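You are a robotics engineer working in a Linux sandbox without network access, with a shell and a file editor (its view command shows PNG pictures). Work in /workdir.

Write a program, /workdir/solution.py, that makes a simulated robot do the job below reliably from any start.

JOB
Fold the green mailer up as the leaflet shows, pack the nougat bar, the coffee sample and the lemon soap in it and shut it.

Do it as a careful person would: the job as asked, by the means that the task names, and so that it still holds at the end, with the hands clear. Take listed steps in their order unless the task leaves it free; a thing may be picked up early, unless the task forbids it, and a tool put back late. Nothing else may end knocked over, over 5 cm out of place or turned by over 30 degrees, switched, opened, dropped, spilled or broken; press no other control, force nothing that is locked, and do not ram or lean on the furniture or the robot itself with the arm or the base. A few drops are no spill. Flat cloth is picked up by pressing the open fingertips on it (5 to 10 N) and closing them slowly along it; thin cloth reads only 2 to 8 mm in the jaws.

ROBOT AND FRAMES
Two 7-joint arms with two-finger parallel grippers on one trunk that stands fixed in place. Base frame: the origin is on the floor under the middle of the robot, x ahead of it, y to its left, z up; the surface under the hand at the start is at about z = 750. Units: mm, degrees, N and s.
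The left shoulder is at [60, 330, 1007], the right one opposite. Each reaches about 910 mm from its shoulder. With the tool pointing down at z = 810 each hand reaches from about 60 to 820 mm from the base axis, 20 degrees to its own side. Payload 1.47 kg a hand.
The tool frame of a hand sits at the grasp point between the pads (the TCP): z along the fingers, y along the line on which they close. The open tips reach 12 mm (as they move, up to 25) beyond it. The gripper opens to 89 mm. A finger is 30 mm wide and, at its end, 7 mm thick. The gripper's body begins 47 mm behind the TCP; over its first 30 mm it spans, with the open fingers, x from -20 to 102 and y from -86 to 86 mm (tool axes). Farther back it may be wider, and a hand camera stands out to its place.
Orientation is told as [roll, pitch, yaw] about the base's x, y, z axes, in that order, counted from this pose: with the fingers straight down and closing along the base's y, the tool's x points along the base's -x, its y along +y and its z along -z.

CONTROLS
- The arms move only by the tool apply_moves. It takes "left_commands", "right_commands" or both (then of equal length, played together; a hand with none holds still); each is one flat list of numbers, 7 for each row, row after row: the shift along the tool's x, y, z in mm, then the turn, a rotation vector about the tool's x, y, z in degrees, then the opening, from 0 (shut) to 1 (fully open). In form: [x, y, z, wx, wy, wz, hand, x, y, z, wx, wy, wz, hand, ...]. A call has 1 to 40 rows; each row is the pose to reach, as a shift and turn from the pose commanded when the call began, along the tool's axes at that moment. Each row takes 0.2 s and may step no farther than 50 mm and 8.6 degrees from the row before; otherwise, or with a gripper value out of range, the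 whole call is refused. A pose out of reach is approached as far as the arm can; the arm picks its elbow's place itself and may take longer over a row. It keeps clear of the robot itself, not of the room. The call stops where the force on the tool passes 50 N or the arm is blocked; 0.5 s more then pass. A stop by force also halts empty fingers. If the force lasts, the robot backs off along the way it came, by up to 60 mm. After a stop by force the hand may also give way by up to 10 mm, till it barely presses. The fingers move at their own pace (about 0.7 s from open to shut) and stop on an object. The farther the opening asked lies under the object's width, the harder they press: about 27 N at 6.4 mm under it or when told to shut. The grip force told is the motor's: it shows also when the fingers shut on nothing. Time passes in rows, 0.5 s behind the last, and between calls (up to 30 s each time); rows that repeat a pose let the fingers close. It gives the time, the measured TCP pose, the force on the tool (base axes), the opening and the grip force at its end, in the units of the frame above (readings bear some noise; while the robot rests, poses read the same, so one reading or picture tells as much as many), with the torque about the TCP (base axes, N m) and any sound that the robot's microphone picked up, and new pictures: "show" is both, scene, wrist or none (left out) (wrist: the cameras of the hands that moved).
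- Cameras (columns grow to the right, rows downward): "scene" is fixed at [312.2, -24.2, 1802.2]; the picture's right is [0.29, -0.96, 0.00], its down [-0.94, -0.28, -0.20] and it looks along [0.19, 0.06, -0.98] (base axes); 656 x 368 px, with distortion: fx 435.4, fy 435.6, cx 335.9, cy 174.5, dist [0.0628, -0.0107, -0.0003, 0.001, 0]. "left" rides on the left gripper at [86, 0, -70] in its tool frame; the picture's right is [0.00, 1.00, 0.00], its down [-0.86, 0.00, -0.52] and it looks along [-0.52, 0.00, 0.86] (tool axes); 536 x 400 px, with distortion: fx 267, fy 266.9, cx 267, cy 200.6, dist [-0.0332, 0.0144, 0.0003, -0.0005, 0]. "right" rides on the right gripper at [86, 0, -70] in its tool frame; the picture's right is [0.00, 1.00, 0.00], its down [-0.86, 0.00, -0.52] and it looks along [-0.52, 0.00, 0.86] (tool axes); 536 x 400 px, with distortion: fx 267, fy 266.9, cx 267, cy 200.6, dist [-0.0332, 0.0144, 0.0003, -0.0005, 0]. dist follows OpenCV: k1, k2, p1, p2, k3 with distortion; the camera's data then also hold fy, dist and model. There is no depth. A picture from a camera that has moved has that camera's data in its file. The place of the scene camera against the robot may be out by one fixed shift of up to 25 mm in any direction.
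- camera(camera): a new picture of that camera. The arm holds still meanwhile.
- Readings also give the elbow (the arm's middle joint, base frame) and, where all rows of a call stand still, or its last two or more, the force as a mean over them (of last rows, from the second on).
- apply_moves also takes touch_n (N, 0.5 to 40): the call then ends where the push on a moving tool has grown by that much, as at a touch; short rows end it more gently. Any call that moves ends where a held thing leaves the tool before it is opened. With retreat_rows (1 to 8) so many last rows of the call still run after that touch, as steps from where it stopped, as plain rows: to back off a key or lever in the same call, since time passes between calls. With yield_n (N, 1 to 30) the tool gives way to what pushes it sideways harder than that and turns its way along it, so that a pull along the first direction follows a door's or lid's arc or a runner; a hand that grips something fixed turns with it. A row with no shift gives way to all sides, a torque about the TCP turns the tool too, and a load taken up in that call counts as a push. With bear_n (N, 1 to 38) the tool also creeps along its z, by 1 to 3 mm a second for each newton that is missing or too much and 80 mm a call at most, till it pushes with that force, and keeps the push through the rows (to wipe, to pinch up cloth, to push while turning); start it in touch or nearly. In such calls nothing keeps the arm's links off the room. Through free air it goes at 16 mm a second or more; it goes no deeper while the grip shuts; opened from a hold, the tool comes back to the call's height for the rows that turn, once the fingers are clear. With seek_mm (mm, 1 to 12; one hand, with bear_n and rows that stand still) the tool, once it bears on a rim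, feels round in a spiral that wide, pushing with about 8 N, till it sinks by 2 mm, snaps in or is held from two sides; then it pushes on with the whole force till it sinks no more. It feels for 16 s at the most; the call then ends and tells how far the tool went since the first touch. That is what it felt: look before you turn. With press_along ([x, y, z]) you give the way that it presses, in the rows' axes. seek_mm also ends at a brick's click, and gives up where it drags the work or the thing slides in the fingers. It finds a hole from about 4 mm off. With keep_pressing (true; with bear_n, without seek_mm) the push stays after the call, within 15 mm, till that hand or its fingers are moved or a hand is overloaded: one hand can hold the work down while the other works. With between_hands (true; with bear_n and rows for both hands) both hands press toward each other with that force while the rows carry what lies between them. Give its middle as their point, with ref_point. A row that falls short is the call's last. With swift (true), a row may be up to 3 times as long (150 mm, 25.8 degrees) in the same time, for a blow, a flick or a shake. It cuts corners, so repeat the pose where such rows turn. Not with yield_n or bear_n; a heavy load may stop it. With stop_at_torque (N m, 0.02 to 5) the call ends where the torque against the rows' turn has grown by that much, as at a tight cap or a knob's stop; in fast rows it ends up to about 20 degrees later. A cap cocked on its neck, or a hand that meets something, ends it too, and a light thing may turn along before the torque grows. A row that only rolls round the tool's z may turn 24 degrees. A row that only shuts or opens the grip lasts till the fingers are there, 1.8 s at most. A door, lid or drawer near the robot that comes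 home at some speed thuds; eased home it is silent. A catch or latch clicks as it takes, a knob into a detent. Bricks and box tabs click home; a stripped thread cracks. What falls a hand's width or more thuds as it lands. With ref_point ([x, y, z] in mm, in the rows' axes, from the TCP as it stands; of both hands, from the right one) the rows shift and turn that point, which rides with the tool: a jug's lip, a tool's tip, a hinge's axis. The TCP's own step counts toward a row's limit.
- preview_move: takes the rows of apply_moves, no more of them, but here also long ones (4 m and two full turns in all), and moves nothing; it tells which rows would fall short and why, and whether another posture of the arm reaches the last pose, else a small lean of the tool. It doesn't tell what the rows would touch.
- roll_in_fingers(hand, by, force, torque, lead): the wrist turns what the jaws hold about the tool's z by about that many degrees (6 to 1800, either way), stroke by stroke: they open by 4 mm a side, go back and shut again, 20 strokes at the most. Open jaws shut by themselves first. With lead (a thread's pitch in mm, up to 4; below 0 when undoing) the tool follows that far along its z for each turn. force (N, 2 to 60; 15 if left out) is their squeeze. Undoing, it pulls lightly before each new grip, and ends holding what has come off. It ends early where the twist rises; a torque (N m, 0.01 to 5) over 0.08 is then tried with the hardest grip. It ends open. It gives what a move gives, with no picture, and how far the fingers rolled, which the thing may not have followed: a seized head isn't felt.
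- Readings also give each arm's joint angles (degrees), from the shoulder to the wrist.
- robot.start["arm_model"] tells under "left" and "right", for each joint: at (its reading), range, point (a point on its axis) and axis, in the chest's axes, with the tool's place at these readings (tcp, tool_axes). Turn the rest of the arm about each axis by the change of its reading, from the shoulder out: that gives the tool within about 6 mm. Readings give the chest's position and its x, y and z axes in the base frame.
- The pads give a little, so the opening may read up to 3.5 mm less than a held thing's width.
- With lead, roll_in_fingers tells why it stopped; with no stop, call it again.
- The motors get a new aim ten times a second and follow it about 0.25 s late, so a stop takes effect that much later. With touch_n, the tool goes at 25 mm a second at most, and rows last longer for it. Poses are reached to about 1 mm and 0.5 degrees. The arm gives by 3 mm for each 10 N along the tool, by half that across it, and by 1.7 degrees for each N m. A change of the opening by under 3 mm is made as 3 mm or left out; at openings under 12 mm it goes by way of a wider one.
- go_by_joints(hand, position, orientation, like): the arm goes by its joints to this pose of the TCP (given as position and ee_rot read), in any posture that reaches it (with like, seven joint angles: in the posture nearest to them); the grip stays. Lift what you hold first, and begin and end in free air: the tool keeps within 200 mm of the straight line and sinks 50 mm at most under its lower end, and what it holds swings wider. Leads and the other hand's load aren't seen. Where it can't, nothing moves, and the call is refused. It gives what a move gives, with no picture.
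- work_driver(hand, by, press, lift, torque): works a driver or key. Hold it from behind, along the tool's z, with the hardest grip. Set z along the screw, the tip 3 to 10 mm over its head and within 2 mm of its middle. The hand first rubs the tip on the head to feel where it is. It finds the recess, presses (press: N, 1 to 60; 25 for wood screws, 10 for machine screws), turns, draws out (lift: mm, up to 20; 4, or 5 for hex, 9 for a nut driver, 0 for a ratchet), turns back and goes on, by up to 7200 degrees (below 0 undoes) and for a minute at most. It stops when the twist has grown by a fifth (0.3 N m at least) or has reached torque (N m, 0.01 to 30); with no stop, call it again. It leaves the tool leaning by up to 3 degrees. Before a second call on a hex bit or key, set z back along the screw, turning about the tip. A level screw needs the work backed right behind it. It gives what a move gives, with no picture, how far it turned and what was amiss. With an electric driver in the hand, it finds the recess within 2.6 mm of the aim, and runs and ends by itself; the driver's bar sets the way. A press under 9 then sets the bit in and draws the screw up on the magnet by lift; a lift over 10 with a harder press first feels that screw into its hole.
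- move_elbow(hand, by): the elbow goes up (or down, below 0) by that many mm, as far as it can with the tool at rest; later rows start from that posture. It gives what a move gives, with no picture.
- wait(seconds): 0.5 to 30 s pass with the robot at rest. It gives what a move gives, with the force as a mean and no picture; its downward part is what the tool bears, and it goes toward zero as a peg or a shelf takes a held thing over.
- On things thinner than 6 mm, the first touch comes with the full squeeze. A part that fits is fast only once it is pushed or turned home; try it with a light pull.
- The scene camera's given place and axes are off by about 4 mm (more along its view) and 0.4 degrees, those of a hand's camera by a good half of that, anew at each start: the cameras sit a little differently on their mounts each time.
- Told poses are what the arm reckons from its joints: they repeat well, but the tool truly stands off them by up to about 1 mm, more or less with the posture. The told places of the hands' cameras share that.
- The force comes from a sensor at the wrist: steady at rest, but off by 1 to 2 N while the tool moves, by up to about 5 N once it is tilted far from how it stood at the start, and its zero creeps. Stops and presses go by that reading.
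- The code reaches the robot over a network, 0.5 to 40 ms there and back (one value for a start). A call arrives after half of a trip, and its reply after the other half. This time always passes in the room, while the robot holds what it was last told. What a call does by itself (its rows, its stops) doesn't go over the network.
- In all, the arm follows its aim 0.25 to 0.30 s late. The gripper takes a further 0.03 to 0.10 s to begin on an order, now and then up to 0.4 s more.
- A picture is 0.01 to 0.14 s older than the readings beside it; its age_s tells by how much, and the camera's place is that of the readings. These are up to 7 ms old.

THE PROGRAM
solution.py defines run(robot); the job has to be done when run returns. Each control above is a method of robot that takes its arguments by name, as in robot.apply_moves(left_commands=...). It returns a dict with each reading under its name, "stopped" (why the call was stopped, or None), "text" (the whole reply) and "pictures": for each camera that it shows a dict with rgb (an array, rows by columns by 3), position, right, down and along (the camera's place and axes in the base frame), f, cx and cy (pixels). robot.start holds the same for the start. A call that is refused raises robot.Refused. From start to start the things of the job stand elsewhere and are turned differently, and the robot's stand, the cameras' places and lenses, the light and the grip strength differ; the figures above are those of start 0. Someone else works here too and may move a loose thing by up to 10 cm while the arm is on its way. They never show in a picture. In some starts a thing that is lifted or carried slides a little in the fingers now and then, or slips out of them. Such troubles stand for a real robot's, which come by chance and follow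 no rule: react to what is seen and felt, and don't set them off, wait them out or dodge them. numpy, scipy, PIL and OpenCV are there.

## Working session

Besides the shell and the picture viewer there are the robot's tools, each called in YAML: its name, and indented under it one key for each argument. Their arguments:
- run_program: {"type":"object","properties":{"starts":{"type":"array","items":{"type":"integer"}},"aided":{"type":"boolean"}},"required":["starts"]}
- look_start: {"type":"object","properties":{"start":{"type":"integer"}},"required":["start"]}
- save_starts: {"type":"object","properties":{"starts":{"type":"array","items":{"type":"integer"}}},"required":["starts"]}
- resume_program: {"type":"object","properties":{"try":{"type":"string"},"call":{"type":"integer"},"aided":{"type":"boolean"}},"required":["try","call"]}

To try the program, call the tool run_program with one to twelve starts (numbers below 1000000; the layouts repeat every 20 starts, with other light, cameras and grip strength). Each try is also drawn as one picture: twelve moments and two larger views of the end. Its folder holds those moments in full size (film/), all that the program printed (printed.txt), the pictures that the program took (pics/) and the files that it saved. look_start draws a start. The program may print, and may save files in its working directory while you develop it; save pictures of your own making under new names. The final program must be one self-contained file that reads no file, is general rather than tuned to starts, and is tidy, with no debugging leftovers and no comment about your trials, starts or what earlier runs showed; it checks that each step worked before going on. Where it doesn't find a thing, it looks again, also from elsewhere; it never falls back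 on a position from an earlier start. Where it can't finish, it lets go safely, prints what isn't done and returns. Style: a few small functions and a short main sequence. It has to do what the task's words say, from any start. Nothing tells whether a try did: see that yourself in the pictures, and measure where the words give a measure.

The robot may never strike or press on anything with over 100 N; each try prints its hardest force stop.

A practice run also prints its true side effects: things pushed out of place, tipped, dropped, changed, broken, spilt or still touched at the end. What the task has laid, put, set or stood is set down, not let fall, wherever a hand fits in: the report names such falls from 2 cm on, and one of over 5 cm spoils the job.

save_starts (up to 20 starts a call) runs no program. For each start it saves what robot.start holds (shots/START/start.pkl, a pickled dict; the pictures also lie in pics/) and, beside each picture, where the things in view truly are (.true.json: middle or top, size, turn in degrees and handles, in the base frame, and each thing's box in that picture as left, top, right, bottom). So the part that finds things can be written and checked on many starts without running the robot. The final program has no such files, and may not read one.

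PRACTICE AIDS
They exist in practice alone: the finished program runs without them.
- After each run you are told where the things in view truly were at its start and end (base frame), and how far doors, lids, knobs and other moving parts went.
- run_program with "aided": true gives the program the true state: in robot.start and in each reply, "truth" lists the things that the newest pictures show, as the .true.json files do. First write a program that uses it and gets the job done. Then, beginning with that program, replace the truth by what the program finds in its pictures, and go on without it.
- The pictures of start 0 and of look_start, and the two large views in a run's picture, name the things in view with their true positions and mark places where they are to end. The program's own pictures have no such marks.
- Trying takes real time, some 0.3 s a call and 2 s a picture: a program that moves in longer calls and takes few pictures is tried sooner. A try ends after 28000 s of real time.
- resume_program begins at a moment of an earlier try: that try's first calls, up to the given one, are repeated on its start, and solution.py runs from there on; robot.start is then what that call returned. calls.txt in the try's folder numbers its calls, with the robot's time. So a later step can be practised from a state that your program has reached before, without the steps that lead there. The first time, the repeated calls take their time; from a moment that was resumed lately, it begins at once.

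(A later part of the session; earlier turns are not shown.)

View /workdir/v/a.png

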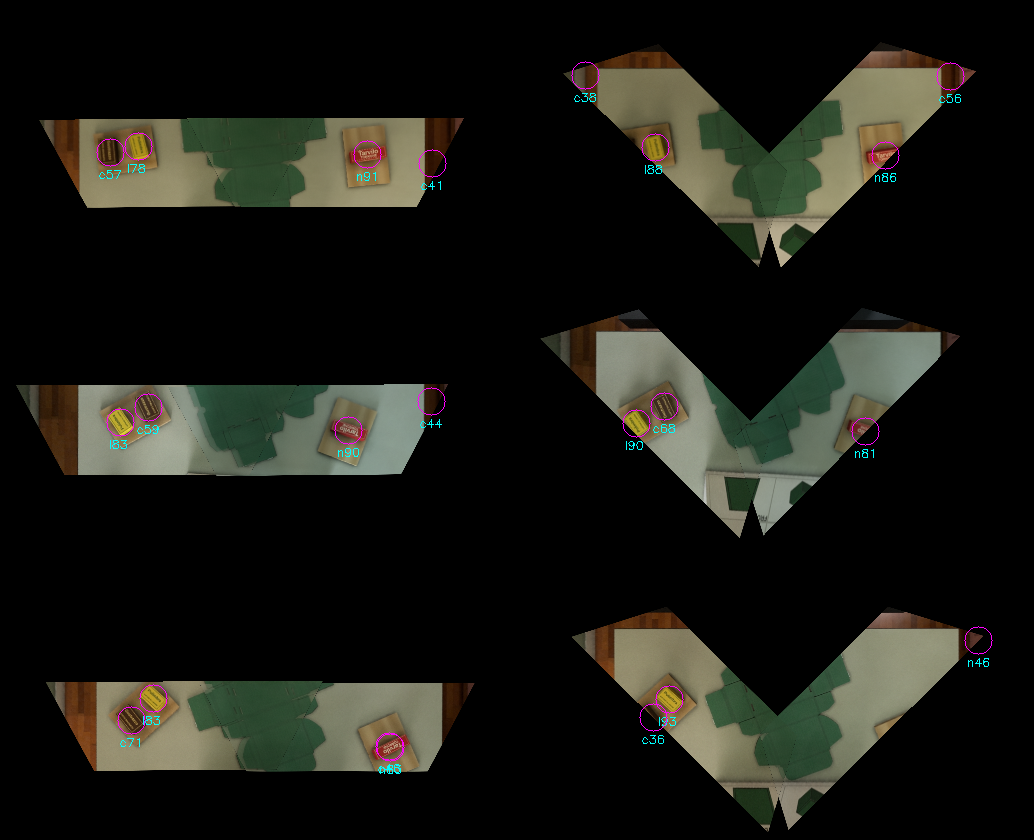

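```bash
cd /workdir; ls dev; wc -l dev/*.py solution.py; cat dev/see.py
```

```text
B
C
F
L
M
R
S.py
T.py
V
clear.py
core.py
dbg.py
e1.py
e10.py
e11.py
e12.py
e13.py
e14.py
e15.py
e16.py
e17.py
e18.py
e19.py
e2.py
e20.py
e3.py
e4.py
e5.py
e6.py
e7.py
e8.py
e9.py
flow.py
from.py
geo.py
ik.py
lib0.py
lib1.py
lid.py
main.py
mock.py
model.py
ortho.py
pack.py
post.py
prim.py
see.py
shut.py
study.py
sub.py
t1.py
t10.py
t11.py
t12.py
t13.py
t14.py
t15.py
t2.py
t20.py
t3.py
t4.py
t5.py
t6.py
t7.py
t8.py
t9.py
    15 dev/S.py
    11 dev/T.py
    24 dev/clear.py
   200 dev/core.py
    70 dev/dbg.py
    15 dev/e1.py
     8 dev/e10.py
    16 dev/e11.py
    17 dev/e12.py
    11 dev/e13.py
    22 dev/e14.py
    12 dev/e15.py
    17 dev/e16.py
     9 dev/e17.py
    15 dev/e18.py
    22 dev/e19.py
    30 dev/e2.py
    34 dev/e20.py
    20 dev/e3.py
    16 dev/e4.py
    26 dev/e5.py
    22 dev/e6.py
    13 dev/e7.py
    20 dev/e8.py
     7 dev/e9.py
   243 dev/flow.py
     1 dev/from.py
    25 dev/geo.py
    44 dev/ik.py
    45 dev/lib0.py
    41 dev/lib1.py
    79 dev/lid.py
    45 dev/main.py
   113 dev/mock.py
    34 dev/model.py
     9 dev/ortho.py
    85 dev/pack.py
    36 dev/post.py
   189 dev/prim.py
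   213 dev/see.py
    27 dev/shut.py
    13 dev/study.py
     5 dev/sub.py
    20 dev/t1.py
    16 dev/t10.py
    19 dev/t11.py
     7 dev/t12.py
     7 dev/t13.py
    11 dev/t14.py
     9 dev/t15.py
    17 dev/t2.py
    23 dev/t20.py
    18 dev/t3.py
    17 dev/t4.py
    14 dev/t5.py
    21 dev/t6.py
    34 dev/t7.py
    22 dev/t8.py
     9 dev/t9.py
  1054 solution.py
  3237 total


def panel_table():
    """The flat blank: name -> (parent, a point of its crease, the way out over the crease, outline), in u and v."""
    def both(half): return half + [(-u, v) for u, v in half[::-1]]
    table = {'base': (None, None, None, both([(93, -59), (93, 59)])),
             'front': ('base', (0, -59), (0, -1), both([(90, -115), (90, -59)])),
             'back': ('base', (0, 59), (0, 1), both([(90, 59), (90, 117)])),
             'lid': ('back', (0, 117), (0, 1), both([(81, 117), (81, 232.6)])),
             'tuck': ('lid', (0, 232.6), (0, 1), both([(75.5, 232.6), (75.5, 262), (70, 276), (56, 282)]))}
    ear = [(90, 61), (142.5, 61), (142.5, 98), (120, 111.5), (90, 114.5)]
    flaps = {'front ear': ('front', 90, [(u, -v) for u, v in ear]), 'back ear': ('back', 90, ear),
             'outer': ('base', 93.2, [(93.2, -59.5), (151.4, -59.5), (151.4, 59.5), (93.2, 59.5)]),
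             'top': ('{} outer', 151.4, [(151.4, -55), (158, -55), (158, 55), (151.4, 55)]),
             'inner': ('{} top', 158, [(158, -55), (211.5, -53), (211.5, 53), (158, 55)]),
             'wing': ('lid', 81, [(81, 119.5), (95, 124), (107, 134), (118, 149), (129, 167), (129, 206), (81, 225)])}
    for side, s in (('left', -1), ('right', 1)):
        for name, (parent, crease, outline) in flaps.items():
            table[f'{side} {name}'] = parent.format(side), (s * crease, 0), (s, 0), [(s * u, v) for u, v in outline]
    return table


def rim(outline, spacing=5):
    """Points along an outline, each with its neighbour a little farther on, on the card's two faces."""
    corners = np.array(outline, float)
    points = np.array([(a + k * (b - a), a + (k + .01) * (b - a)) for a, b in zip(corners, np.roll(corners, -1, 0))
                       for k in np.linspace(0, 1, 2 + int(np.linalg.norm(b - a) / spacing))[:-1]])
    return np.array([np.dstack([points, np.full(points.shape[:2], z)]) for z in (-1.5, 1.5)]).transpose(1, 0, 2, 3)


POSE = dict(x=6, y=6, heading=3)
PANELS = panel_table()
RIMS = [rim(panel[3]) for panel in PANELS.values()]
PANEL_OF = np.concatenate([[i] * len(r) for i, r in enumerate(RIMS)])


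def mailer(shape):
    """The rims of all panels in the base frame, for a shape: x, y, heading and the creases' angles by panel."""
    frames = {'base': (turn(0, 0, shape['heading'] - 90), np.array([shape['x'], shape['y'], TABLE + 1.5]))}
    for name, (parent, point, out, _) in PANELS.items():
        if parent:
            (R, t), Q = frames[parent], turn(*np.array([out[1], -out[0], 0]) * shape.get(name, 0))
            frames[name] = R @ Q, t + R @ (np.eye(3) - Q) @ [*point, 0]
    return np.concatenate([points @ R.T + t for points, (R, t) in zip(RIMS, frames.values())])


class View:
    """A picture and its camera. Tints are logarithms against the table's: green over red, green over blue, green."""

    def __init__(self, name, picture):
        self.name, self.camera, self.rgb = name, picture, np.float32(picture['rgb'])
        r, g, b = cv2.split(np.log(cv2.GaussianBlur(self.rgb, (0, 0), .8) + 4))
        tints = np.dstack([g - r, g - b, g])
        table, samples = np.float32([0, .23, 4.95]), tints[::4, ::4].reshape(-1, 3)
        for _ in range(4):
            near = (abs(samples - table) < (.15, .16, .75)).all(1)
            table = np.median(samples[near], 0) if near.any() else table
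        green, yellow, light = cv2.split(tints - table)
        self.masks = {'card': green > .25, 'ground': (green < .2) & (light > -.9),
                      'table': (abs(green) < .12) & (abs(yellow - .04) < .16) & (light > -.9),
                      'warm': (green < -.1) & (yellow - green > .25),
                      'lemon soap': (yellow > .55) & (green > -.3) & (light > -.6),
                      'nougat bar': (green < -.33) & (yellow < -.25 * green),
                      'coffee sample': (green < .06) * (yellow > -.16 - green * .55) * (-10 * green - 8 * yellow - 1.4 * light - .8).clip(0, 1)}
        bare = np.uint8((self.masks['table'] | self.masks['warm']) & (np.arange(len(g))[:, None] < 265))
        _, patches, sizes, _ = cv2.connectedComponentsWithStats(bare)
        self.masks['bare'] = (bare > 0) & (sizes[patches, 4] > 6000)

    def project(self, points, mount):
        """Pixels of points in the base frame; mount is the camera's own error: a shift and a turn."""
        c = self.camera
        q = (points - c['position']) @ (turn(*mount[3:6]) @ [c['right'], c['down'], c['along']]).T - mount[:3]
        x, y = np.moveaxis(q[..., :2] / np.maximum(q[..., 2:], 1), -1, 0).clip(-2, 2)
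        (k1, k2, p1, p2, k3), r = c['dist'], x * x + y * y
        s = 1 + r * (k1 + r * (k2 + r * k3))
        return np.stack([c['cx'] + c['f'] * (x * s + 2 * p1 * x * y + p2 * (r + 2 * x * x)),
                         c['cy'] + c['fy'] * (y * s + 2 * p2 * x * y + p1 * (r + 2 * y * y))], -1)


def sample(image, pixels):
    return cv2.remap(np.float32(image), np.float32(pixels), None, cv2.INTER_LINEAR)


def silhouette(view, pixels):
    covered = np.zeros(view.rgb.shape[:2], np.uint8)
    for i in range(len(RIMS)):
        cv2.fillConvexPoly(covered, cv2.convexHull(np.int32(pixels[PANEL_OF == i, :, 0].reshape(-1, 2) * 8)), 1, shift=3)
    return covered


def overlap(views, shape, mounts):
    """How many pixels of card the model covers, and how many of table or board."""
    rims = mailer(shape)[:, :, :1]
    covers = [silhouette(v, v.project(rims, mounts[v.name])) > 0 for v in views]
    return [sum(np.count_nonzero(c & v.masks[kind]) for v, c in zip(views, covers)) for kind in ('card', 'bare')]


def scan(views, shape, spreads, mounts):
    """Tries each loose entry of the shape in turn over its range and keeps what covers the card best."""
    best = dict(shape)
    for span in (2.4, 1.2, .6):
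        for name, spread in spreads.items():
            def merit(value):
                card, bare = overlap(views, {**best, name: value}, mounts)
                return card - bare - 25 * ((value - shape.get(name, 0)) / spread) ** 2
            best[name] = max(best.get(name, 0) + spread * np.linspace(-span, span, 7), key=merit)
    return best


def match_edges(view, mount, rims, reach):
    """Pairs the model's silhouette with edges of the card nearby: rim point, face, normal and the pixel found."""
    pixels = view.project(rims, mount)
    covered = silhouette(view, pixels)
    middles = [pixels[PANEL_OF == i, :, 0].mean((0, 1)) for i in range(len(RIMS))]
    normal = (pixels[:, 0, 1] - pixels[:, 0, 0])[:, ::-1] * [1, -1]
    normal *= np.sign(((pixels[:, :, 0].mean(1) - np.array(middles)[PANEL_OF]) * normal).sum(1, keepdims=True))
    normal /= np.linalg.norm(normal, axis=1, keepdims=True) + 1e-12
    face = (pixels[:, :, 0] * normal[:, None]).sum(2).argmax(1)
    steps = np.arange(-reach - 3, reach + 3.1, .5)
    lines = pixels[np.arange(len(face)), face, 0][:, None] + steps[:, None] * normal[:, None]
    clear = sample(covered, lines)[:, (steps >= 1.5) & (steps <= 5)].max(1) < .5
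    colours, card, ground = (sample(image, lines) for image in (view.rgb, view.masks['card'], view.masks['ground']))
    contrast = np.linalg.norm(colours[:, 7:-5] - colours[:, 5:-7], axis=2)
    fits = (card[:, :-12] > .5) & (ground[:, 12:] > .5) & clear[:, None]
    best = (contrast * fits / (1 + (steps[6:-6] / reach) ** 2)).argmax(1)
    weights = (contrast * (abs(np.arange(contrast.shape[1]) - best[:, None]) <= 2)) ** 2 + 1e-9
    found = (lines[:, 6:-6] * weights[..., None]).sum(1) / weights.sum(1)[:, None]
    good = np.flatnonzero(fits.any(1))
    return good, face[good], normal[good], found[good]


def fit(views, shape, spreads, mounts, reaches=(14, 9, 6, 4, 3)):
    """Refines the entries of shape and mounts that spreads names, each expected within its spread.

    Returns the new values and the count of matched edge points.
    """
    prior = {**shape, **mounts}
    sizes = np.cumsum([np.size(s) for s in spreads.values()])

    def values(x):
        return {**prior, **{k: prior.get(k, 0) + (s * part if np.ndim(s) else s * part[0])
                            for (k, s), part in zip(spreads.items(), np.split(x, sizes))}}

    def misfits(x):
        now = values(x)
        rims = mailer(now)[:, :, 0]
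        return np.concatenate([((v.project(rims[i, face], now[v.name]) - found) * normal).sum(1) + now[v.name][6]
                               for v, (i, face, normal, found) in zip(views, pairs)])

    x = np.zeros(sizes[-1])
    for reach in reaches:
        pairs = [match_edges(v, values(x)[v.name], mailer(values(x)), reach) for v in views]
        e = misfits(x)
        J = np.array([misfits(x + 1e-3 * d) - e for d in np.eye(len(x))]).T * 1e3
        step = np.zeros(len(x))
        for scale in np.geomspace(reach, max(.8, reach / 4), 5):
            weight = .25 / (1 + ((e + J @ step) / scale) ** 2) ** 2
            H = J.T @ (weight[:, None] * J) + np.eye(len(x))
            step = -np.linalg.solve(H, J.T @ (weight * e) + x)
        x += step
    return values(x), int((abs(e + J @ step) < 1.5).sum())


CELL = 3
GRID = np.stack(np.meshgrid(np.arange(60, 900, CELL), np.arange(-750, 800, CELL), indexing='ij'), -1)


def plan(view, mount, kind, height=0):
    """A mask of the picture, laid out on the grid of the table."""
    return sample(view.masks[kind], view.project(np.dstack([GRID, np.full(GRID.shape[:2], TABLE + height)]), mount))


def best_match(seen, outlines, headings, zone=True, aloof=1):
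    """Score, x, y and heading at which outlines in u and v stand out best from a map's surroundings."""
    found = []
    for heading in headings:
        corners = [np.array(o) @ turn(0, 0, heading - 90)[1::-1, :2].T / CELL for o in outlines]
        middle = int(max(abs(c).max() for c in corners)) + 5
        stencil = np.zeros((2 * middle + 1,) * 2, np.float32)
        for c in corners:
            cv2.fillPoly(stencil, [np.int32(8 * (c + middle))], 1, shift=3)
        ring = cv2.dilate(stencil, np.ones((7, 7))) - stencil
        score = cv2.filter2D(seen, -1, stencil / stencil.sum() - aloof * ring / ring.sum(), borderType=cv2.BORDER_REPLICATE) * zone
        found.append((score.max(), *GRID.reshape(-1, 2)[score.argmax()], heading))
    return [float(x) for x in max(found)]


def search_blank(views, mounts):
    """The pose that suits the flat blank best, and how well."""
    seen = sum(plan(v, mounts[v.name], 'card') - plan(v, mounts[v.name], 'ground') for v in views).clip(-1, 1)
    score, *pose = best_match(seen / 2, [panel[3] for panel in PANELS.values()], range(-180, 180, 4))
    return dict(zip(POSE, pose)), score


SIZES = {'lemon soap': (68, 44), 'coffee sample': (75, 48), 'nougat bar': (105, 32)}


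def search_item(view, mount, name, zone, height=17):
    """Score, x, y and the heading of its length, for an item whose middle is at about this height."""
    seen = cv2.morphologyEx(plan(view, mount, name, height), cv2.MORPH_CLOSE, np.ones((5, 5)))
    zone = zone & (view.project(np.dstack([GRID, np.full(zone.shape, TABLE + height)]), mount)[..., 1] < 215)
    v, u = np.array(SIZES[name]) / 2 + 1
    return best_match(seen, [[(-u, -v), (u, -v), (u, v), (-u, v)]], range(0, 180, 3), zone, 1.6)


def surroundings(views, mounts, y):
    """The x of the table's near edge, and for each place of the grid how far it is from the nearest board."""
    def votes(*kinds): return sum(plan(v, mounts[v.name], kind) for v in views for kind in kinds)
    top, warm = votes('table', 'card'), votes('warm')
    strip = np.median((top > warm)[:, abs(GRID[0, :, 1] - y) < 200], axis=1)
    edge = GRID[np.convolve(strip, np.r_[np.ones(12), -np.ones(12)], 'same').argmax(), 0, 0]
    boards = cv2.morphologyEx(np.uint8((warm > .6 * top + .2) & (GRID[..., 0] > edge + 15)), cv2.MORPH_OPEN, np.ones((5, 5)))
    return float(edge), CELL * cv2.distanceTransform(1 - boards, cv2.DIST_L2, 5)
```

```bash
cd /workdir; cat dev/pack.py dev/main.py dev/t20.py
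```

```text
PLACES = {'nougat bar': (0, 0, 3, 180), 'coffee sample': (31, 0, 21, 270), 'lemon soap': (-33, 0, 21, 270)}


def hover(h, x, y, heading, width):
    """Brings the open fingers over an item, one to each side of it."""
    u, v, _ = h.own(x, y)
    cam = (h.side * (heading - h.rig.shape['heading']) + 25) % 180 + 65
    h.to((None, None, max(h.tip()[2], 140))).to((u, v, 140), cam=cam, lean=(0, 0), grip=min(1, (width + 18) / FULL)).go()


def pick(h, width):
    """Feels for what the item lies on and grips just above that; tells whether it is held."""
    h.to((None, None, 34), step=25).go()
    h.to((None, None, -3), step=4).go(touch_n=4)
    h.to(by=(0, 0, 3)).to(grip=(width - 4) / FULL, rows=3).to(rows=3).go()
    return h.read('finger_force') > 3.5


def set_apart(h, name, view, zone, x, y, heading):
    """Where no finger fits between an item and its neighbour, takes it by its ends and moves it aside."""
    (length, width), axes = SIZES[name], turn(0, 0, heading)[:2, :2]
    for other in list(PLACES)[list(PLACES).index(name) + 1:]:
        score, *place, _ = search_item(view, h.rig.mounts[view.name], other, zone)
        along, across = np.subtract(place, (x, y)) @ axes
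        lack = (width + SIZES[other][1]) / 2 + 28 - abs(across)
        if score > .42 and abs(along) < 55 and lack > 0 and length < FULL - 10:
            hover(h, x, y, heading + 90, length)
            if pick(h, length):
                u, v, _ = h.own(*(x, y) - np.copysign(lack + 12, across) * axes[:, 1])
                h.to(by=(0, 0, 8), step=4).to((u, v, None), step=10).go()
                h.to((None, None, 0), step=2).go(touch_n=2.5)
            h.to(grip=1, rows=3).to((None, None, 140), step=15).go()
            hover(h, x, y, heading, width)
            return True
    return False


def sight(g, name):
    """Brings the nearer hand over an item, lined up with it. Looks round anew where it isn't found."""
    views, zone = g.overview, abs(GRID[..., 0] - g.edge - 270) < 260
    for _ in range(9):
        score, x, y, heading = max(search_item(v, g.mounts[v.name], name, zone) for v in views)
        if score < .42:
            rest(*g.hands)
            views = views_around(g, STATIONS)
            rest(*g.hands)
            continue
        h = g.right if y < g.shape['y'] else g.left
        settled = len(views) == 1 and np.hypot(*(h.tip() - h.own(x, y))[:2]) < 25
        hover(h, x, y, heading, SIZES[name][1])
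        if settled and not set_apart(h, name, views[0], zone, x, y, heading):
            return h
        views = [g.view(h.name)]
    raise Failed(f'the {name} is not found')


def carry(h, u, v, z, cam):
    """Takes the held item low to the tray, over its side wall in front of the wing, and down till it rests."""
    h.holding = True
    h.to((None, None, 40), step=12).to((215, -25, 40), cam=cam).to((175, -25, 82)).to((u, -25, 82)).to((u, v, 78))
    if not h.to((u, v, z + 22), step=12).go():
        h.to((u, v, z), step=2).go(touch_n=2.5)
    h.holding = False


def likeness(h, name, z):
    """Looks into the tray from above; tells how much like the item its content looks."""
    g = h.rig
    h.to((None, -25, 150)).to((0, -20, 150), cam=270, grip=1).go()
    inside = (abs((GRID - g.origin[:2]) @ g.axes[:2, :2]) < (62, 38)).all(2)
    return search_item(g.view(h.name), g.mounts[h.name], name, inside, z + 9)[0]


def pack(g, name):
    (u, v, z, cam), width = PLACES[name], SIZES[name][1]
    rest(*g.hands)
    h = sight(g, name)
    if pick(h, width):
        carry(h, h.side * u, v, z, cam)
    over_tray, held = abs(h.tip()[0]) < 130, h.read('finger_force') > 3.5
    h.to(grip=max(h.grip, (width + 6) / FULL), rows=3).to((None, None, 90), step=15).to((None, None, 150)).go()
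    if not (over_tray and likeness(h, name, z) > (.25 if held else .42)):
        raise Failed(f'the {name} is not in the tray')


def clear_hands(g):
    """Lets go of whatever is held and takes both hands up, the higher one first."""
    for h in sorted(g.hands, key=lambda h: -h.tip()[2]):
        h.rows, h.holding = [], False
        h.find_aim()
        with suppress(Failed, g.robot.Refused):
            h.to(grip=min(1, h.read('opening') / FULL + .1), rows=3).go()
            h.to((None, None, max(h.tip()[2], 130)), step=5).go(touch_n=20)
        with suppress(Failed, g.robot.Refused):
            rest(h)


def attempt(g, step, *args, tries=4):
    for left in range(tries)[::-1]:
        try:
            return step(*args)
        except (Failed, g.robot.Refused) as trouble:
            print(f'{step.__name__}: {trouble}')
            clear_hands(g)
            if not left:
                raise


def steps(g):
    yield look_round, g
    yield raise_walls, g
    for step in (fold_ears, fold_side, fold_wing):
        near, far = by_nearness(g)
        yield step, far, near
        yield step, near, far
    yield fold_tuck, *by_nearness(g)
    for name in PLACES:
        yield pack, g, name
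    yield shut, g


def run(robot):
    g = Rig(robot)
    try:
        for step in steps(g):
            attempt(g, *step)
    except (Failed, robot.Refused) as trouble:
        print(f'The job is not done: {trouble}')
import sys,glob,pickle; sys.path.insert(0,'/workdir')
from solution import *
def load(r):
    i,d,T=pickle.load(open(sorted(glob.glob(r+'/st_*.pkl'))[0],'rb')); d['overview']=[View(*p) for p in d['overview']]
    m=re.findall(r'',''); return d,T
if __name__=='__main__':
  ims=[]
  for r in sys.argv[1:]:
    d,T=load('runs/'+r); V=d['overview']
    rows=[]
    for vs in (V[2:4],V[4:6]):
        acc=0;n=0
        for v in vs:
            px=v.project(np.dstack([GRID,np.full(GRID.shape[:2],TABLE+17)]),d['mounts'][v.name]); im=sample(v.rgb,px); w=(im.sum(2)>0)&(px[...,1]<215)
            acc=acc+im*w[...,None]; n=n+w
        im=np.uint8(acc/np.maximum(n,1)[...,None]).copy()
        for v in vs:
            for name in SIZES:
                s,x,y,h=search_item(v,d['mounts'][v.name],name,abs(GRID[...,0]-d['edge']-270)<260)
                if s>.35: cv2.circle(im,(int((y+750)/3),int((x-60)/3)),14,(255,0,255),1); cv2.putText(im,f'{name[0]}{s*100:.0f}',(int((y+750)/3)-12,int((x-60)/3)+26),0,.4,(0,255,255))
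        rows.append(im[:,::1])
    ims.append(np.hstack(rows))
  cv2.imwrite('v/a.png',np.vstack(ims)[...,::-1])
```

```bash
cd /workdir; cat dev/core.py dev/flow.py
```

```text
import re
from contextlib import suppress

import cv2
import numpy as np
from scipy.spatial.transform import Rotation as Rot

UP = np.array([0., 0., 1.])
DOWN_AXES = np.diag([-1., 1., -1.])
FULL = 88.8
TABLE = 750.
SWIVEL = .5


class Failed(Exception):
    """A step that could not be done."""


def turn(*rotvec):
    return Rot.from_rotvec(rotvec, degrees=True).as_matrix()


def attitude(A):
    """Heading of the camera side and lean of the top, for tool axes in a hand's own frame."""
    top = -A[:, 2]
    lean = top[:2] * np.degrees(np.arccos(min(1, top[2]))) / max(np.hypot(*top[:2]), 1e-9)
    x = turn(lean[1], -lean[0], 0) @ A[:, 0]
    return np.degrees(np.arctan2(x[1], x[0])), lean


def tilted(cam, *turns):
    """The cam and lean of a tool that points down and is then turned by each rotation vector in order."""
    A = turn(0, 0, cam) @ np.diag([1., -1., -1.])
    for rotvec in turns:
        A = turn(*rotvec) @ A
    heading, lean = attitude(A)
    return dict(cam=cam + (heading - cam + 180) % 360 - 180, lean=list(lean))


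def tip_length(grip):
    """How far the fingertips reach beyond the TCP."""
    return np.interp(grip * FULL, [0, 8, 18, 31, 44, 58, 71.3, 80, 89],
                     [24.5, 25, 25.2, 24.8, 23.8, 21.6, 18.4, 15.7, 12])


def on_tip(point, grip):
    """Tool coordinates of a fingertip point: (x, which finger: -1, 1, or 0 for midway)."""
    return np.array([point[0], point[1] * (grip * FULL / 2 + 3.2), tip_length(grip)])


class Hand:
    """One arm, steered in the mailer's frame (u to the hand's own side, v toward the lid, z above the table).

    A pose is a place for a point of the fingertips, the heading of the camera side (0 outward, 90 toward
    the lid), the lean of the tool's top toward u and v, and the grip.
    """

    def __init__(self, rig, name):
        self.rig, self.name, self.side = rig, name, 1 if name == 'right' else -1
        self.mirror = np.diag([self.side, 1., 1.])
        self.flip = np.diag([1., self.side, 1.])
        self.grip = min(1., self.read('opening') / FULL)
        self.rows, self.aim, self.unsure, self.holding, self.clicks = [], None, True, False, 0

    def read(self, what):
        return np.array(self.rig.last[f'{self.name}_{what}'], float)

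    def pose(self):
        return self.read('position'), Rot.from_euler('xyz', self.read('ee_rot'), degrees=True).as_matrix() @ DOWN_AXES

    def own(self, x, y, z=TABLE):
        """A point of the base frame in this hand's frame."""
        return self.mirror @ self.rig.axes.T @ ([x, y, z] - self.rig.origin)

    def force(self):
        return self.mirror @ self.rig.axes.T @ self.read('ft_force')

    def find_aim(self):
        """After a stop or a press, reckons the commanded pose: where the hand would stand without its load."""
        p, R = self.pose()
        force = R.T @ self.read('ft_force')
        self.unsure = np.linalg.norm(force) > 3
        self.aim = p - self.unsure * R @ (force * [.15, .15, .3]), R

    def state(self, p, R, grip, point):
        A = self.mirror @ self.rig.axes.T @ R @ self.flip
        at = self.mirror @ self.rig.axes.T @ (p - self.rig.origin) + A @ on_tip(point, grip)
        cam, lean = attitude(A)
        cut = -70 - self.side * self.rig.shape['heading']
        return np.r_[at, (cam - cut) % 360 + cut, lean]

    def tip(self, point=(0, 0)):
        return self.state(*self.pose(), self.read('opening') / FULL, point)[:3]

    def placed(self, q, grip, point):
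        A = turn(-q[5], q[4], 0) @ turn(0, 0, q[3]) @ np.diag([1., -1., -1.])
        p = q[:3] - A @ on_tip(point, grip)
        return self.rig.origin + self.rig.axes @ self.mirror @ p, self.rig.axes @ self.mirror @ A @ self.flip

    def to(self, at=None, by=(0, 0, 0), cam=None, lean=None, grip=None, point=(0, 0), step=35, swing=7.5, rows=1):
        """Queues a straight move; what is left out stays as it is."""
        if self.unsure and not self.rows:
            self.find_aim()
        p, R, grip0 = self.rows[-1] if self.rows else (*self.aim, self.grip)
        grip = grip0 if grip is None else grip
        a = self.state(p, R, grip0, point)
        b = a.copy()
        for i, x in enumerate([*(at or [None] * 3), cam, *(lean or [None] * 2)]):
            b[i] = a[i] if x is None else x
        b[:3] += by
        angle = np.linalg.norm(b[3:] - a[3:])
        n = int(np.ceil(max(rows, np.linalg.norm(b[:3] - a[:3]) / step, angle / swing) - 1e-6))
        for k in np.arange(1, n + 1) / n:
            between = grip0 + k * (grip - grip0)
            self.rows.append((*self.placed(a + k * (b - a), between, point), between))
        return self

    def go(self, press=None, **options):
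        if press is not None:
            options['press_along'] = (self.aim[1].T @ self.rig.axes @ self.mirror @ press / np.linalg.norm(press)).tolist()
        return self.rig.play(**options)

    def bridge(self, row):
        """Rows from where the hand stopped to a row of its way."""
        (p0, R0), (p, R, grip) = self.aim, row
        rest = Rot.from_matrix(R0.T @ R).as_rotvec(degrees=True)
        return [(p0 + k * (p - p0), R0 @ turn(*k * rest), grip) for k in (.25, .5, .75)]

    def commands(self, rows):
        p0, R0 = self.aim
        return {self.name + '_commands': [float(x) for p, R, grip in rows for x in (
            *R0.T @ (p - p0), *Rot.from_matrix(R0.T @ R).as_rotvec(degrees=True), np.clip(grip, 0, 1))]}

    def home(self):
        return 440, -self.side * max(270, 230 - self.side * self.rig.shape['y']), TABLE + 290

    def ease(self, swivel=SWIVEL):
        """Goes home by the joints, into a posture that leaves each of them room; swivel brings the elbow inward."""
        like = np.array([11, -18, -2, 124, -1, 74, 10]) + swivel * np.array([-37, 0, 32, 0, 12, 0, -11])
        self.rig.last = self.rig.robot.go_by_joints(hand=self.name, position=list(self.home()), orientation=[0, 0, 180], like=like.tolist())
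        self.find_aim()

    def limber(self, swivels):
        """At home, takes the first of these postures from which the arm can follow its queued rows."""
        for swivel in swivels:
            self.ease(swivel)
            rows = self.rows[::-(len(self.rows) // 40 + 1)][::-1]
            if 'fall short' not in self.rig.robot.preview_move(**self.commands(rows))['text']:
                break
        return self


class Rig:
    """Both hands and the mailer's frame."""

    def __init__(self, robot):
        self.robot, self.last = robot, robot.start
        self.shape = dict(x=450., y=0., heading=0.)
        self.mounts = {name: np.r_[np.zeros(6), .5] for name in ('left', 'right', 'scene')}
        self.left, self.right = Hand(self, 'left'), Hand(self, 'right')
        self.hands = self.left, self.right

    @property
    def origin(self):
        return np.array([self.shape['x'], self.shape['y'], TABLE])

    @property
    def axes(self):
        return turn(0, 0, self.shape['heading'] - 90)

    def view(self, camera):
        return View(camera, self.robot.camera(camera=camera)['pictures'][camera])

    def play(self, **options):
        """Runs the queued rows of both hands; tells whether a touch or a lost load ended them early."""
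        todo = {h: h.rows for h in self.hands if h.rows}
        n = max(map(len, todo.values()))
        for h in todo:
            todo[h], h.rows = h.rows + h.rows[-1:] * (n - len(h.rows)), []
        for _ in range(20):
            commands = {name: rows for h in todo for name, rows in h.commands(todo[h][:40]).items()}
            self.last = self.robot.apply_moves(**commands, **options)
            why = self.last['stopped'] or ''
            lost = 'left the tool' in why and any(f'{h.name} hand' in why for h in todo)
            ended = re.search(r'row (\d+)', why or self.last['text'].partition('out of reach')[2])
            for h in todo:
                h.clicks += self.last['text'].count('click')
                *h.aim, h.grip = todo[h][:40][-1]
                if why or ended or 'bear_n' in options or h.unsure:
                    h.find_aim()
                    h.unsure |= 'keep_pressing' in options
            if why and (any(h.holding for h in todo) if lost else options):
                return True
            if why and not lost:
                raise Failed(why)
            done = int(ended.group(1)) - lost if ended else 40
            if done >= len(todo[h]):
                return False
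            todo = {h: h.bridge(todo[h][done]) * bool(ended) + todo[h][done:] for h in todo}
        raise Failed('a move is out of reach')


MOUNT = np.array([2, 2, 2.5, .2, .2, .2, .3])
STATIONS = (170, 30, 10), (225, 120, 90), (225, 30, 225)
OUTLINE = np.concatenate(RIMS)[::2, 0, 0, :2]


def locate(g, views, spreads):
    """Updates the mailer's shape from these views; tells whether the model then suits them."""
    for pose in (POSE, dict(x=45, y=45, heading=10)):
        loose = {**pose, **spreads}
        shape, count = fit(views, scan(views, g.shape, loose, g.mounts), loose, g.mounts, (8, 5, 4, 3))
        card, bare = overlap(views, shape, g.mounts)
        if count > 40 and bare < .04 * card:
            g.shape = {name: value for name, value in shape.items() if name not in g.mounts}
            return True
    return False


def observe(*hands, **expected):
    """Looks at the mailer from the sides. Creases named get an expected angle and spread and are measured."""
    g = hands[0].rig
    loose = {name: (g.shape.get(name, 0), spread) for name, spread in (('front', 3), ('back', 3), ('lid', 5))}
    expected = {**loose, **{name.replace('_', ' '): value for name, value in expected.items()}}
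    g.shape.update({name: angle for name, (angle, _) in expected.items()})
    for place in ((175, 10, 210), (215, -20, 290)):
        for h in hands:
            h.to((max(h.tip()[0], 110), 10, 200)).to(place, cam=15, lean=(0, 0), grip=1)
        g.play()
        if locate(g, [g.view(h.name) for h in hands], {name: spread for name, (_, spread) in expected.items()}):
            return
    raise Failed('the mailer is not seen as expected')


def views_around(g, stations):
    views = []
    for u, v, cam in stations:
        for h in g.hands:
            h.to((u, v, 270), cam=cam, lean=(0, 0), grip=1)
        g.play()
        views += [g.view(h.name) for h in g.hands]
    return views


def survey(g, stations, **tuned):
    """Finds the flat blank and tunes the named cameras on it; gives the views taken."""
    for _ in range(3):
        g.shape['heading'] = 0
        views = views_around(g, stations)
        found, score = search_blank(views, g.mounts)
        shape, count = fit(views, found, {**POSE, **tuned}, g.mounts)
        if count > 200 and all(bare < .04 * card for card, bare in (overlap([v], shape, shape) for v in views)):
            g.mounts = {name: shape.pop(name) for name in g.mounts}
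            g.shape = shape
            return views
        g.shape.update(found if score > .3 else dict(x=450, y=0))
        stations = STATIONS
    raise Failed('the flat mailer is not found')


def crowding(g, pose, points, margin):
    """How badly points of the flat blank, at this x, y and heading, press on the boards or on the leaflet behind."""
    places = points @ turn(0, 0, pose[2] - 90)[:2, :2].T + pose[:2]
    room = sample(g.room, (places[None, :, ::-1] - GRID[0, 0, ::-1]) / CELL)[0]
    return (np.maximum(margin - np.minimum(room, g.edge + 460 + margin - places[:, 0]), 0) ** 2).sum()


def choose_spot(g, depths, points, y=0):
    """A pose square to the table's edge and one of these depths from it: in easy reach, with room for these points."""
    spots = [np.array([g.edge + x, g.shape['y'] + shift, 0]) for x in depths for shift in range(-160, 161, 4)]
    return min(spots, key=lambda s: crowding(g, s, points, 38) + .05 * (s[1] - y) ** 2 + .1 * (s[0] - 430) ** 2)


def next_pose(g, start, goal):
    """A pose on the blank's way to the goal, which bends round the boards; a long way goes in parts."""
    k = np.linspace(0, 1, 13)[1:, None]
    ways = [start + k * (goal - start) + np.sin(np.pi * k) * (x, y, t * start[2])
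            for x in range(-45, 31, 15) for y in range(-45, 46, 15) for t in (-.3, 0, .3)]
    way = min(ways, key=lambda w: sum(crowding(g, p, OUTLINE, 20) for p in w) + np.square(np.diff(w, axis=0)).sum())
    return way[(abs(way - start) < (60, 60, 36)).all(1)][-1]


def drag(g, start, move):
    """Both hands press on the blank and stroke it by a shift and turn. They go farther than that, as they slip."""
    def stroke(k, z=None, **options):
        g.shape.update(zip(POSE, start + k * move - (0, 0, start[2] + move[2] / 2)))
        for h in g.hands:
            h.to((122, 0, z), cam=0, lean=(0, 0), grip=.15, **options)
    for z, step in ((None, 35), (20, 35), (5, 8), (-.5, 2)):
        stroke(-.2, z, step=step)
    g.play()
    for h in g.hands:
        h.to(by=(0, 0, np.clip((h.force()[2] - 8) / 2.5, -3, 3)))
    for k in np.linspace(-.2, 1.2, 11)[1:]:
        stroke(k)
    g.play(touch_n=25)
    for h in g.hands:
        h.to((None, None, 12), step=6).to((150, 0, 200))
    g.play()
    g.shape.update(zip(POSE, start + move))


def look_round(g):
    """Finds the blank, the table's edge and the boards."""
    g.shape = search_blank([View(*picture) for picture in g.robot.start['pictures'].items()], g.mounts)[0]
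    for h in g.hands:
        h.ease()
    g.overview = survey(g, STATIONS, left=MOUNT, right=MOUNT)
    g.edge, g.room = surroundings(g.overview, g.mounts, g.shape['y'])
    g.spot = choose_spot(g, range(135, 151, 5), OUTLINE)
    rest(*g.hands)


def place_blank(g):
    for _ in range(14):
        survey(g, STATIONS[:1])
        start = np.array([g.shape[k] for k in POSE])
        if (abs(start - g.spot) < (7, 8, 2.5)).all():
            return rest(*g.hands)
        drag(g, start, next_pose(g, start, g.spot) - start)
    raise Failed('the blank does not slide into place')


def sided(h, **expected):
    return {f'{h.name}_{name}': value for name, value in expected.items()}


def by_nearness(g):
    return g.hands if g.shape['y'] > 0 else g.hands[::-1]


def check(g, trouble, **least):
    """Fails unless the creases named were seen bent at least so far."""
    if any(g.shape[name.replace('_', ' ')] < angle for name, angle in least.items()):
        raise Failed(trouble)


def raise_walls(g):
    place_blank(g)
    near, far = by_nearness(g)
    far.to((130, -60, 150), cam=90)
    near.to((100, 60, 150), cam=90).go()
    hold(near, 0, 106, 90, (0, 12), 1, 20, NOSE, high=90)
    crease_back(far, near)
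    raise_front(far)
    near.to(by=(0, 0, 8), step=4).to((60, 40, 110))
    observe(near, front=(150, 12), back=(25, 12), lid=(0, 8))
    check(g, 'the lid has not come off the table', back=15)
    raise_back(near)
    release_walls(far, near)
    rest(near, far)
    observe(near, far, front=(92, 8), back=(88, 8), lid=(-22, 12),
            **{f'{h.name}_{ear}': (-40, 15) for h in g.hands for ear in ('front_ear', 'back_ear')})
    check(g, 'the front and back walls do not stand', front=70, back=70)


def fold_ears(h, other):
    g = h.rig
    hold_floor(other)
    observe(h)
    for sense, ear in ((-1, 'front'), (1, 'back')):
        if g.shape[f'{h.name} {ear} ear'] < 55:
            fold_ear(h, sense)
    observe(h, **sided(h, front_ear=(80, 20), back_ear=(80, 20)))
    let_go(other)
    rest(h, other)
    check(g, f'the {h.name} ears are not folded in', **sided(h, front_ear=55, back_ear=55))


def make_room(h, other):
    """Slides the tray by its front wall to where hand h has room beside its flap."""
    g = h.rig
    span = np.arange(-95 if other.clicks >= 2 else -205, 256, 10)
    spot = choose_spot(g, range(135, 231, 5), np.array([(h.side * u, v) for u in span for v in (-45, 0, 45)]), 30 * h.side)
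    if np.linalg.norm(spot - [g.shape[k] for k in POSE]) > 15:
        rest(other)
        hold_wall(h, spot, (35, -59, 33), dict(cam=0, lean=(0, 0)))
        h.to(grip=.4, rows=3).to(by=(0, 0, 60), step=15).go()
        observe(h, other)


def fold_side(h, other):
    g = h.rig
    flap = [f'{h.name} {name}' for name in ('outer', 'top', 'inner')]
    if h.clicks < 2:
        observe(h, other, **{name: (g.shape[name], 20) for name in flap if name in g.shape})
        make_room(h, other)
        hold_floor(other)
        observe(h)
        if sum(g.shape.get(name, 0) for name in flap) < 20:
            crease_side(h)
            observe(h, **sided(h, top=(10, 10), inner=(40, 14)))
            check(g, f'the {h.name} flap has not buckled', **sided(h, inner=15))
        rest(h)
        g.shape.update(zip(flap, (45, 40, 70)))
        close_side(h)
        lock_side(h)
        rest(h)
        let_go(other)
        rest(other)
    if h.clicks < 2:
        raise Failed(f'the {h.name} wall has not clicked home')
    g.shape.update(dict.fromkeys([*flap, h.name + ' front ear', h.name + ' back ear', 'front', 'back'], 89.5))


def fold_wing(h, other):
    g = h.rig
    observe(h, other)
    rest(h, other)
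    hold_wall(other, choose_spot(g, [max(400 - g.edge, 75)], 1.1 * RIMS[0][:, 0, 0, :2]))
    if g.shape.get(h.name + ' wing', 0) < 45:
        bend_wing(h)
    squeeze_wing(h)
    rest(h)
    leave_wall(other)
    observe(h, other, lid=(-32, 8), **sided(h, wing=(98, 20)))
    check(g, f'the {h.name} wing is not bent', **sided(h, wing=84))


def fold_tuck(h, other):
    g = h.rig
    rest(h, other)
    hold_wall(other, (g.shape['x'], g.shape['y'], 0))
    bent = bend_tuck(h)
    rest(h)
    leave_wall(other)
    if not bent:
        raise Failed('the tuck flap was not in the fingers')
    observe(h, other, lid=(-35, 10), tuck=(60, 3))


def shut(g):
    left, right = g.hands
    observe(left, right, lid=(g.shape['lid'], 6))
    rest(left, right)
    left.to((170, -20, 130), cam=0).go()
    hold(left, 90.5, -24, 0, (24, 0), .48, 25, HEEL, z=65)
    lower_lid(right)
    let_go(left, 120)
    rest(left, right)
    observe(left, right, lid=(88, 12), tuck=(90, 1), left_wing=(90, 1), right_wing=(90, 1))
    rest(left, right)
    check(g, 'the lid is not shut', lid=83)
```

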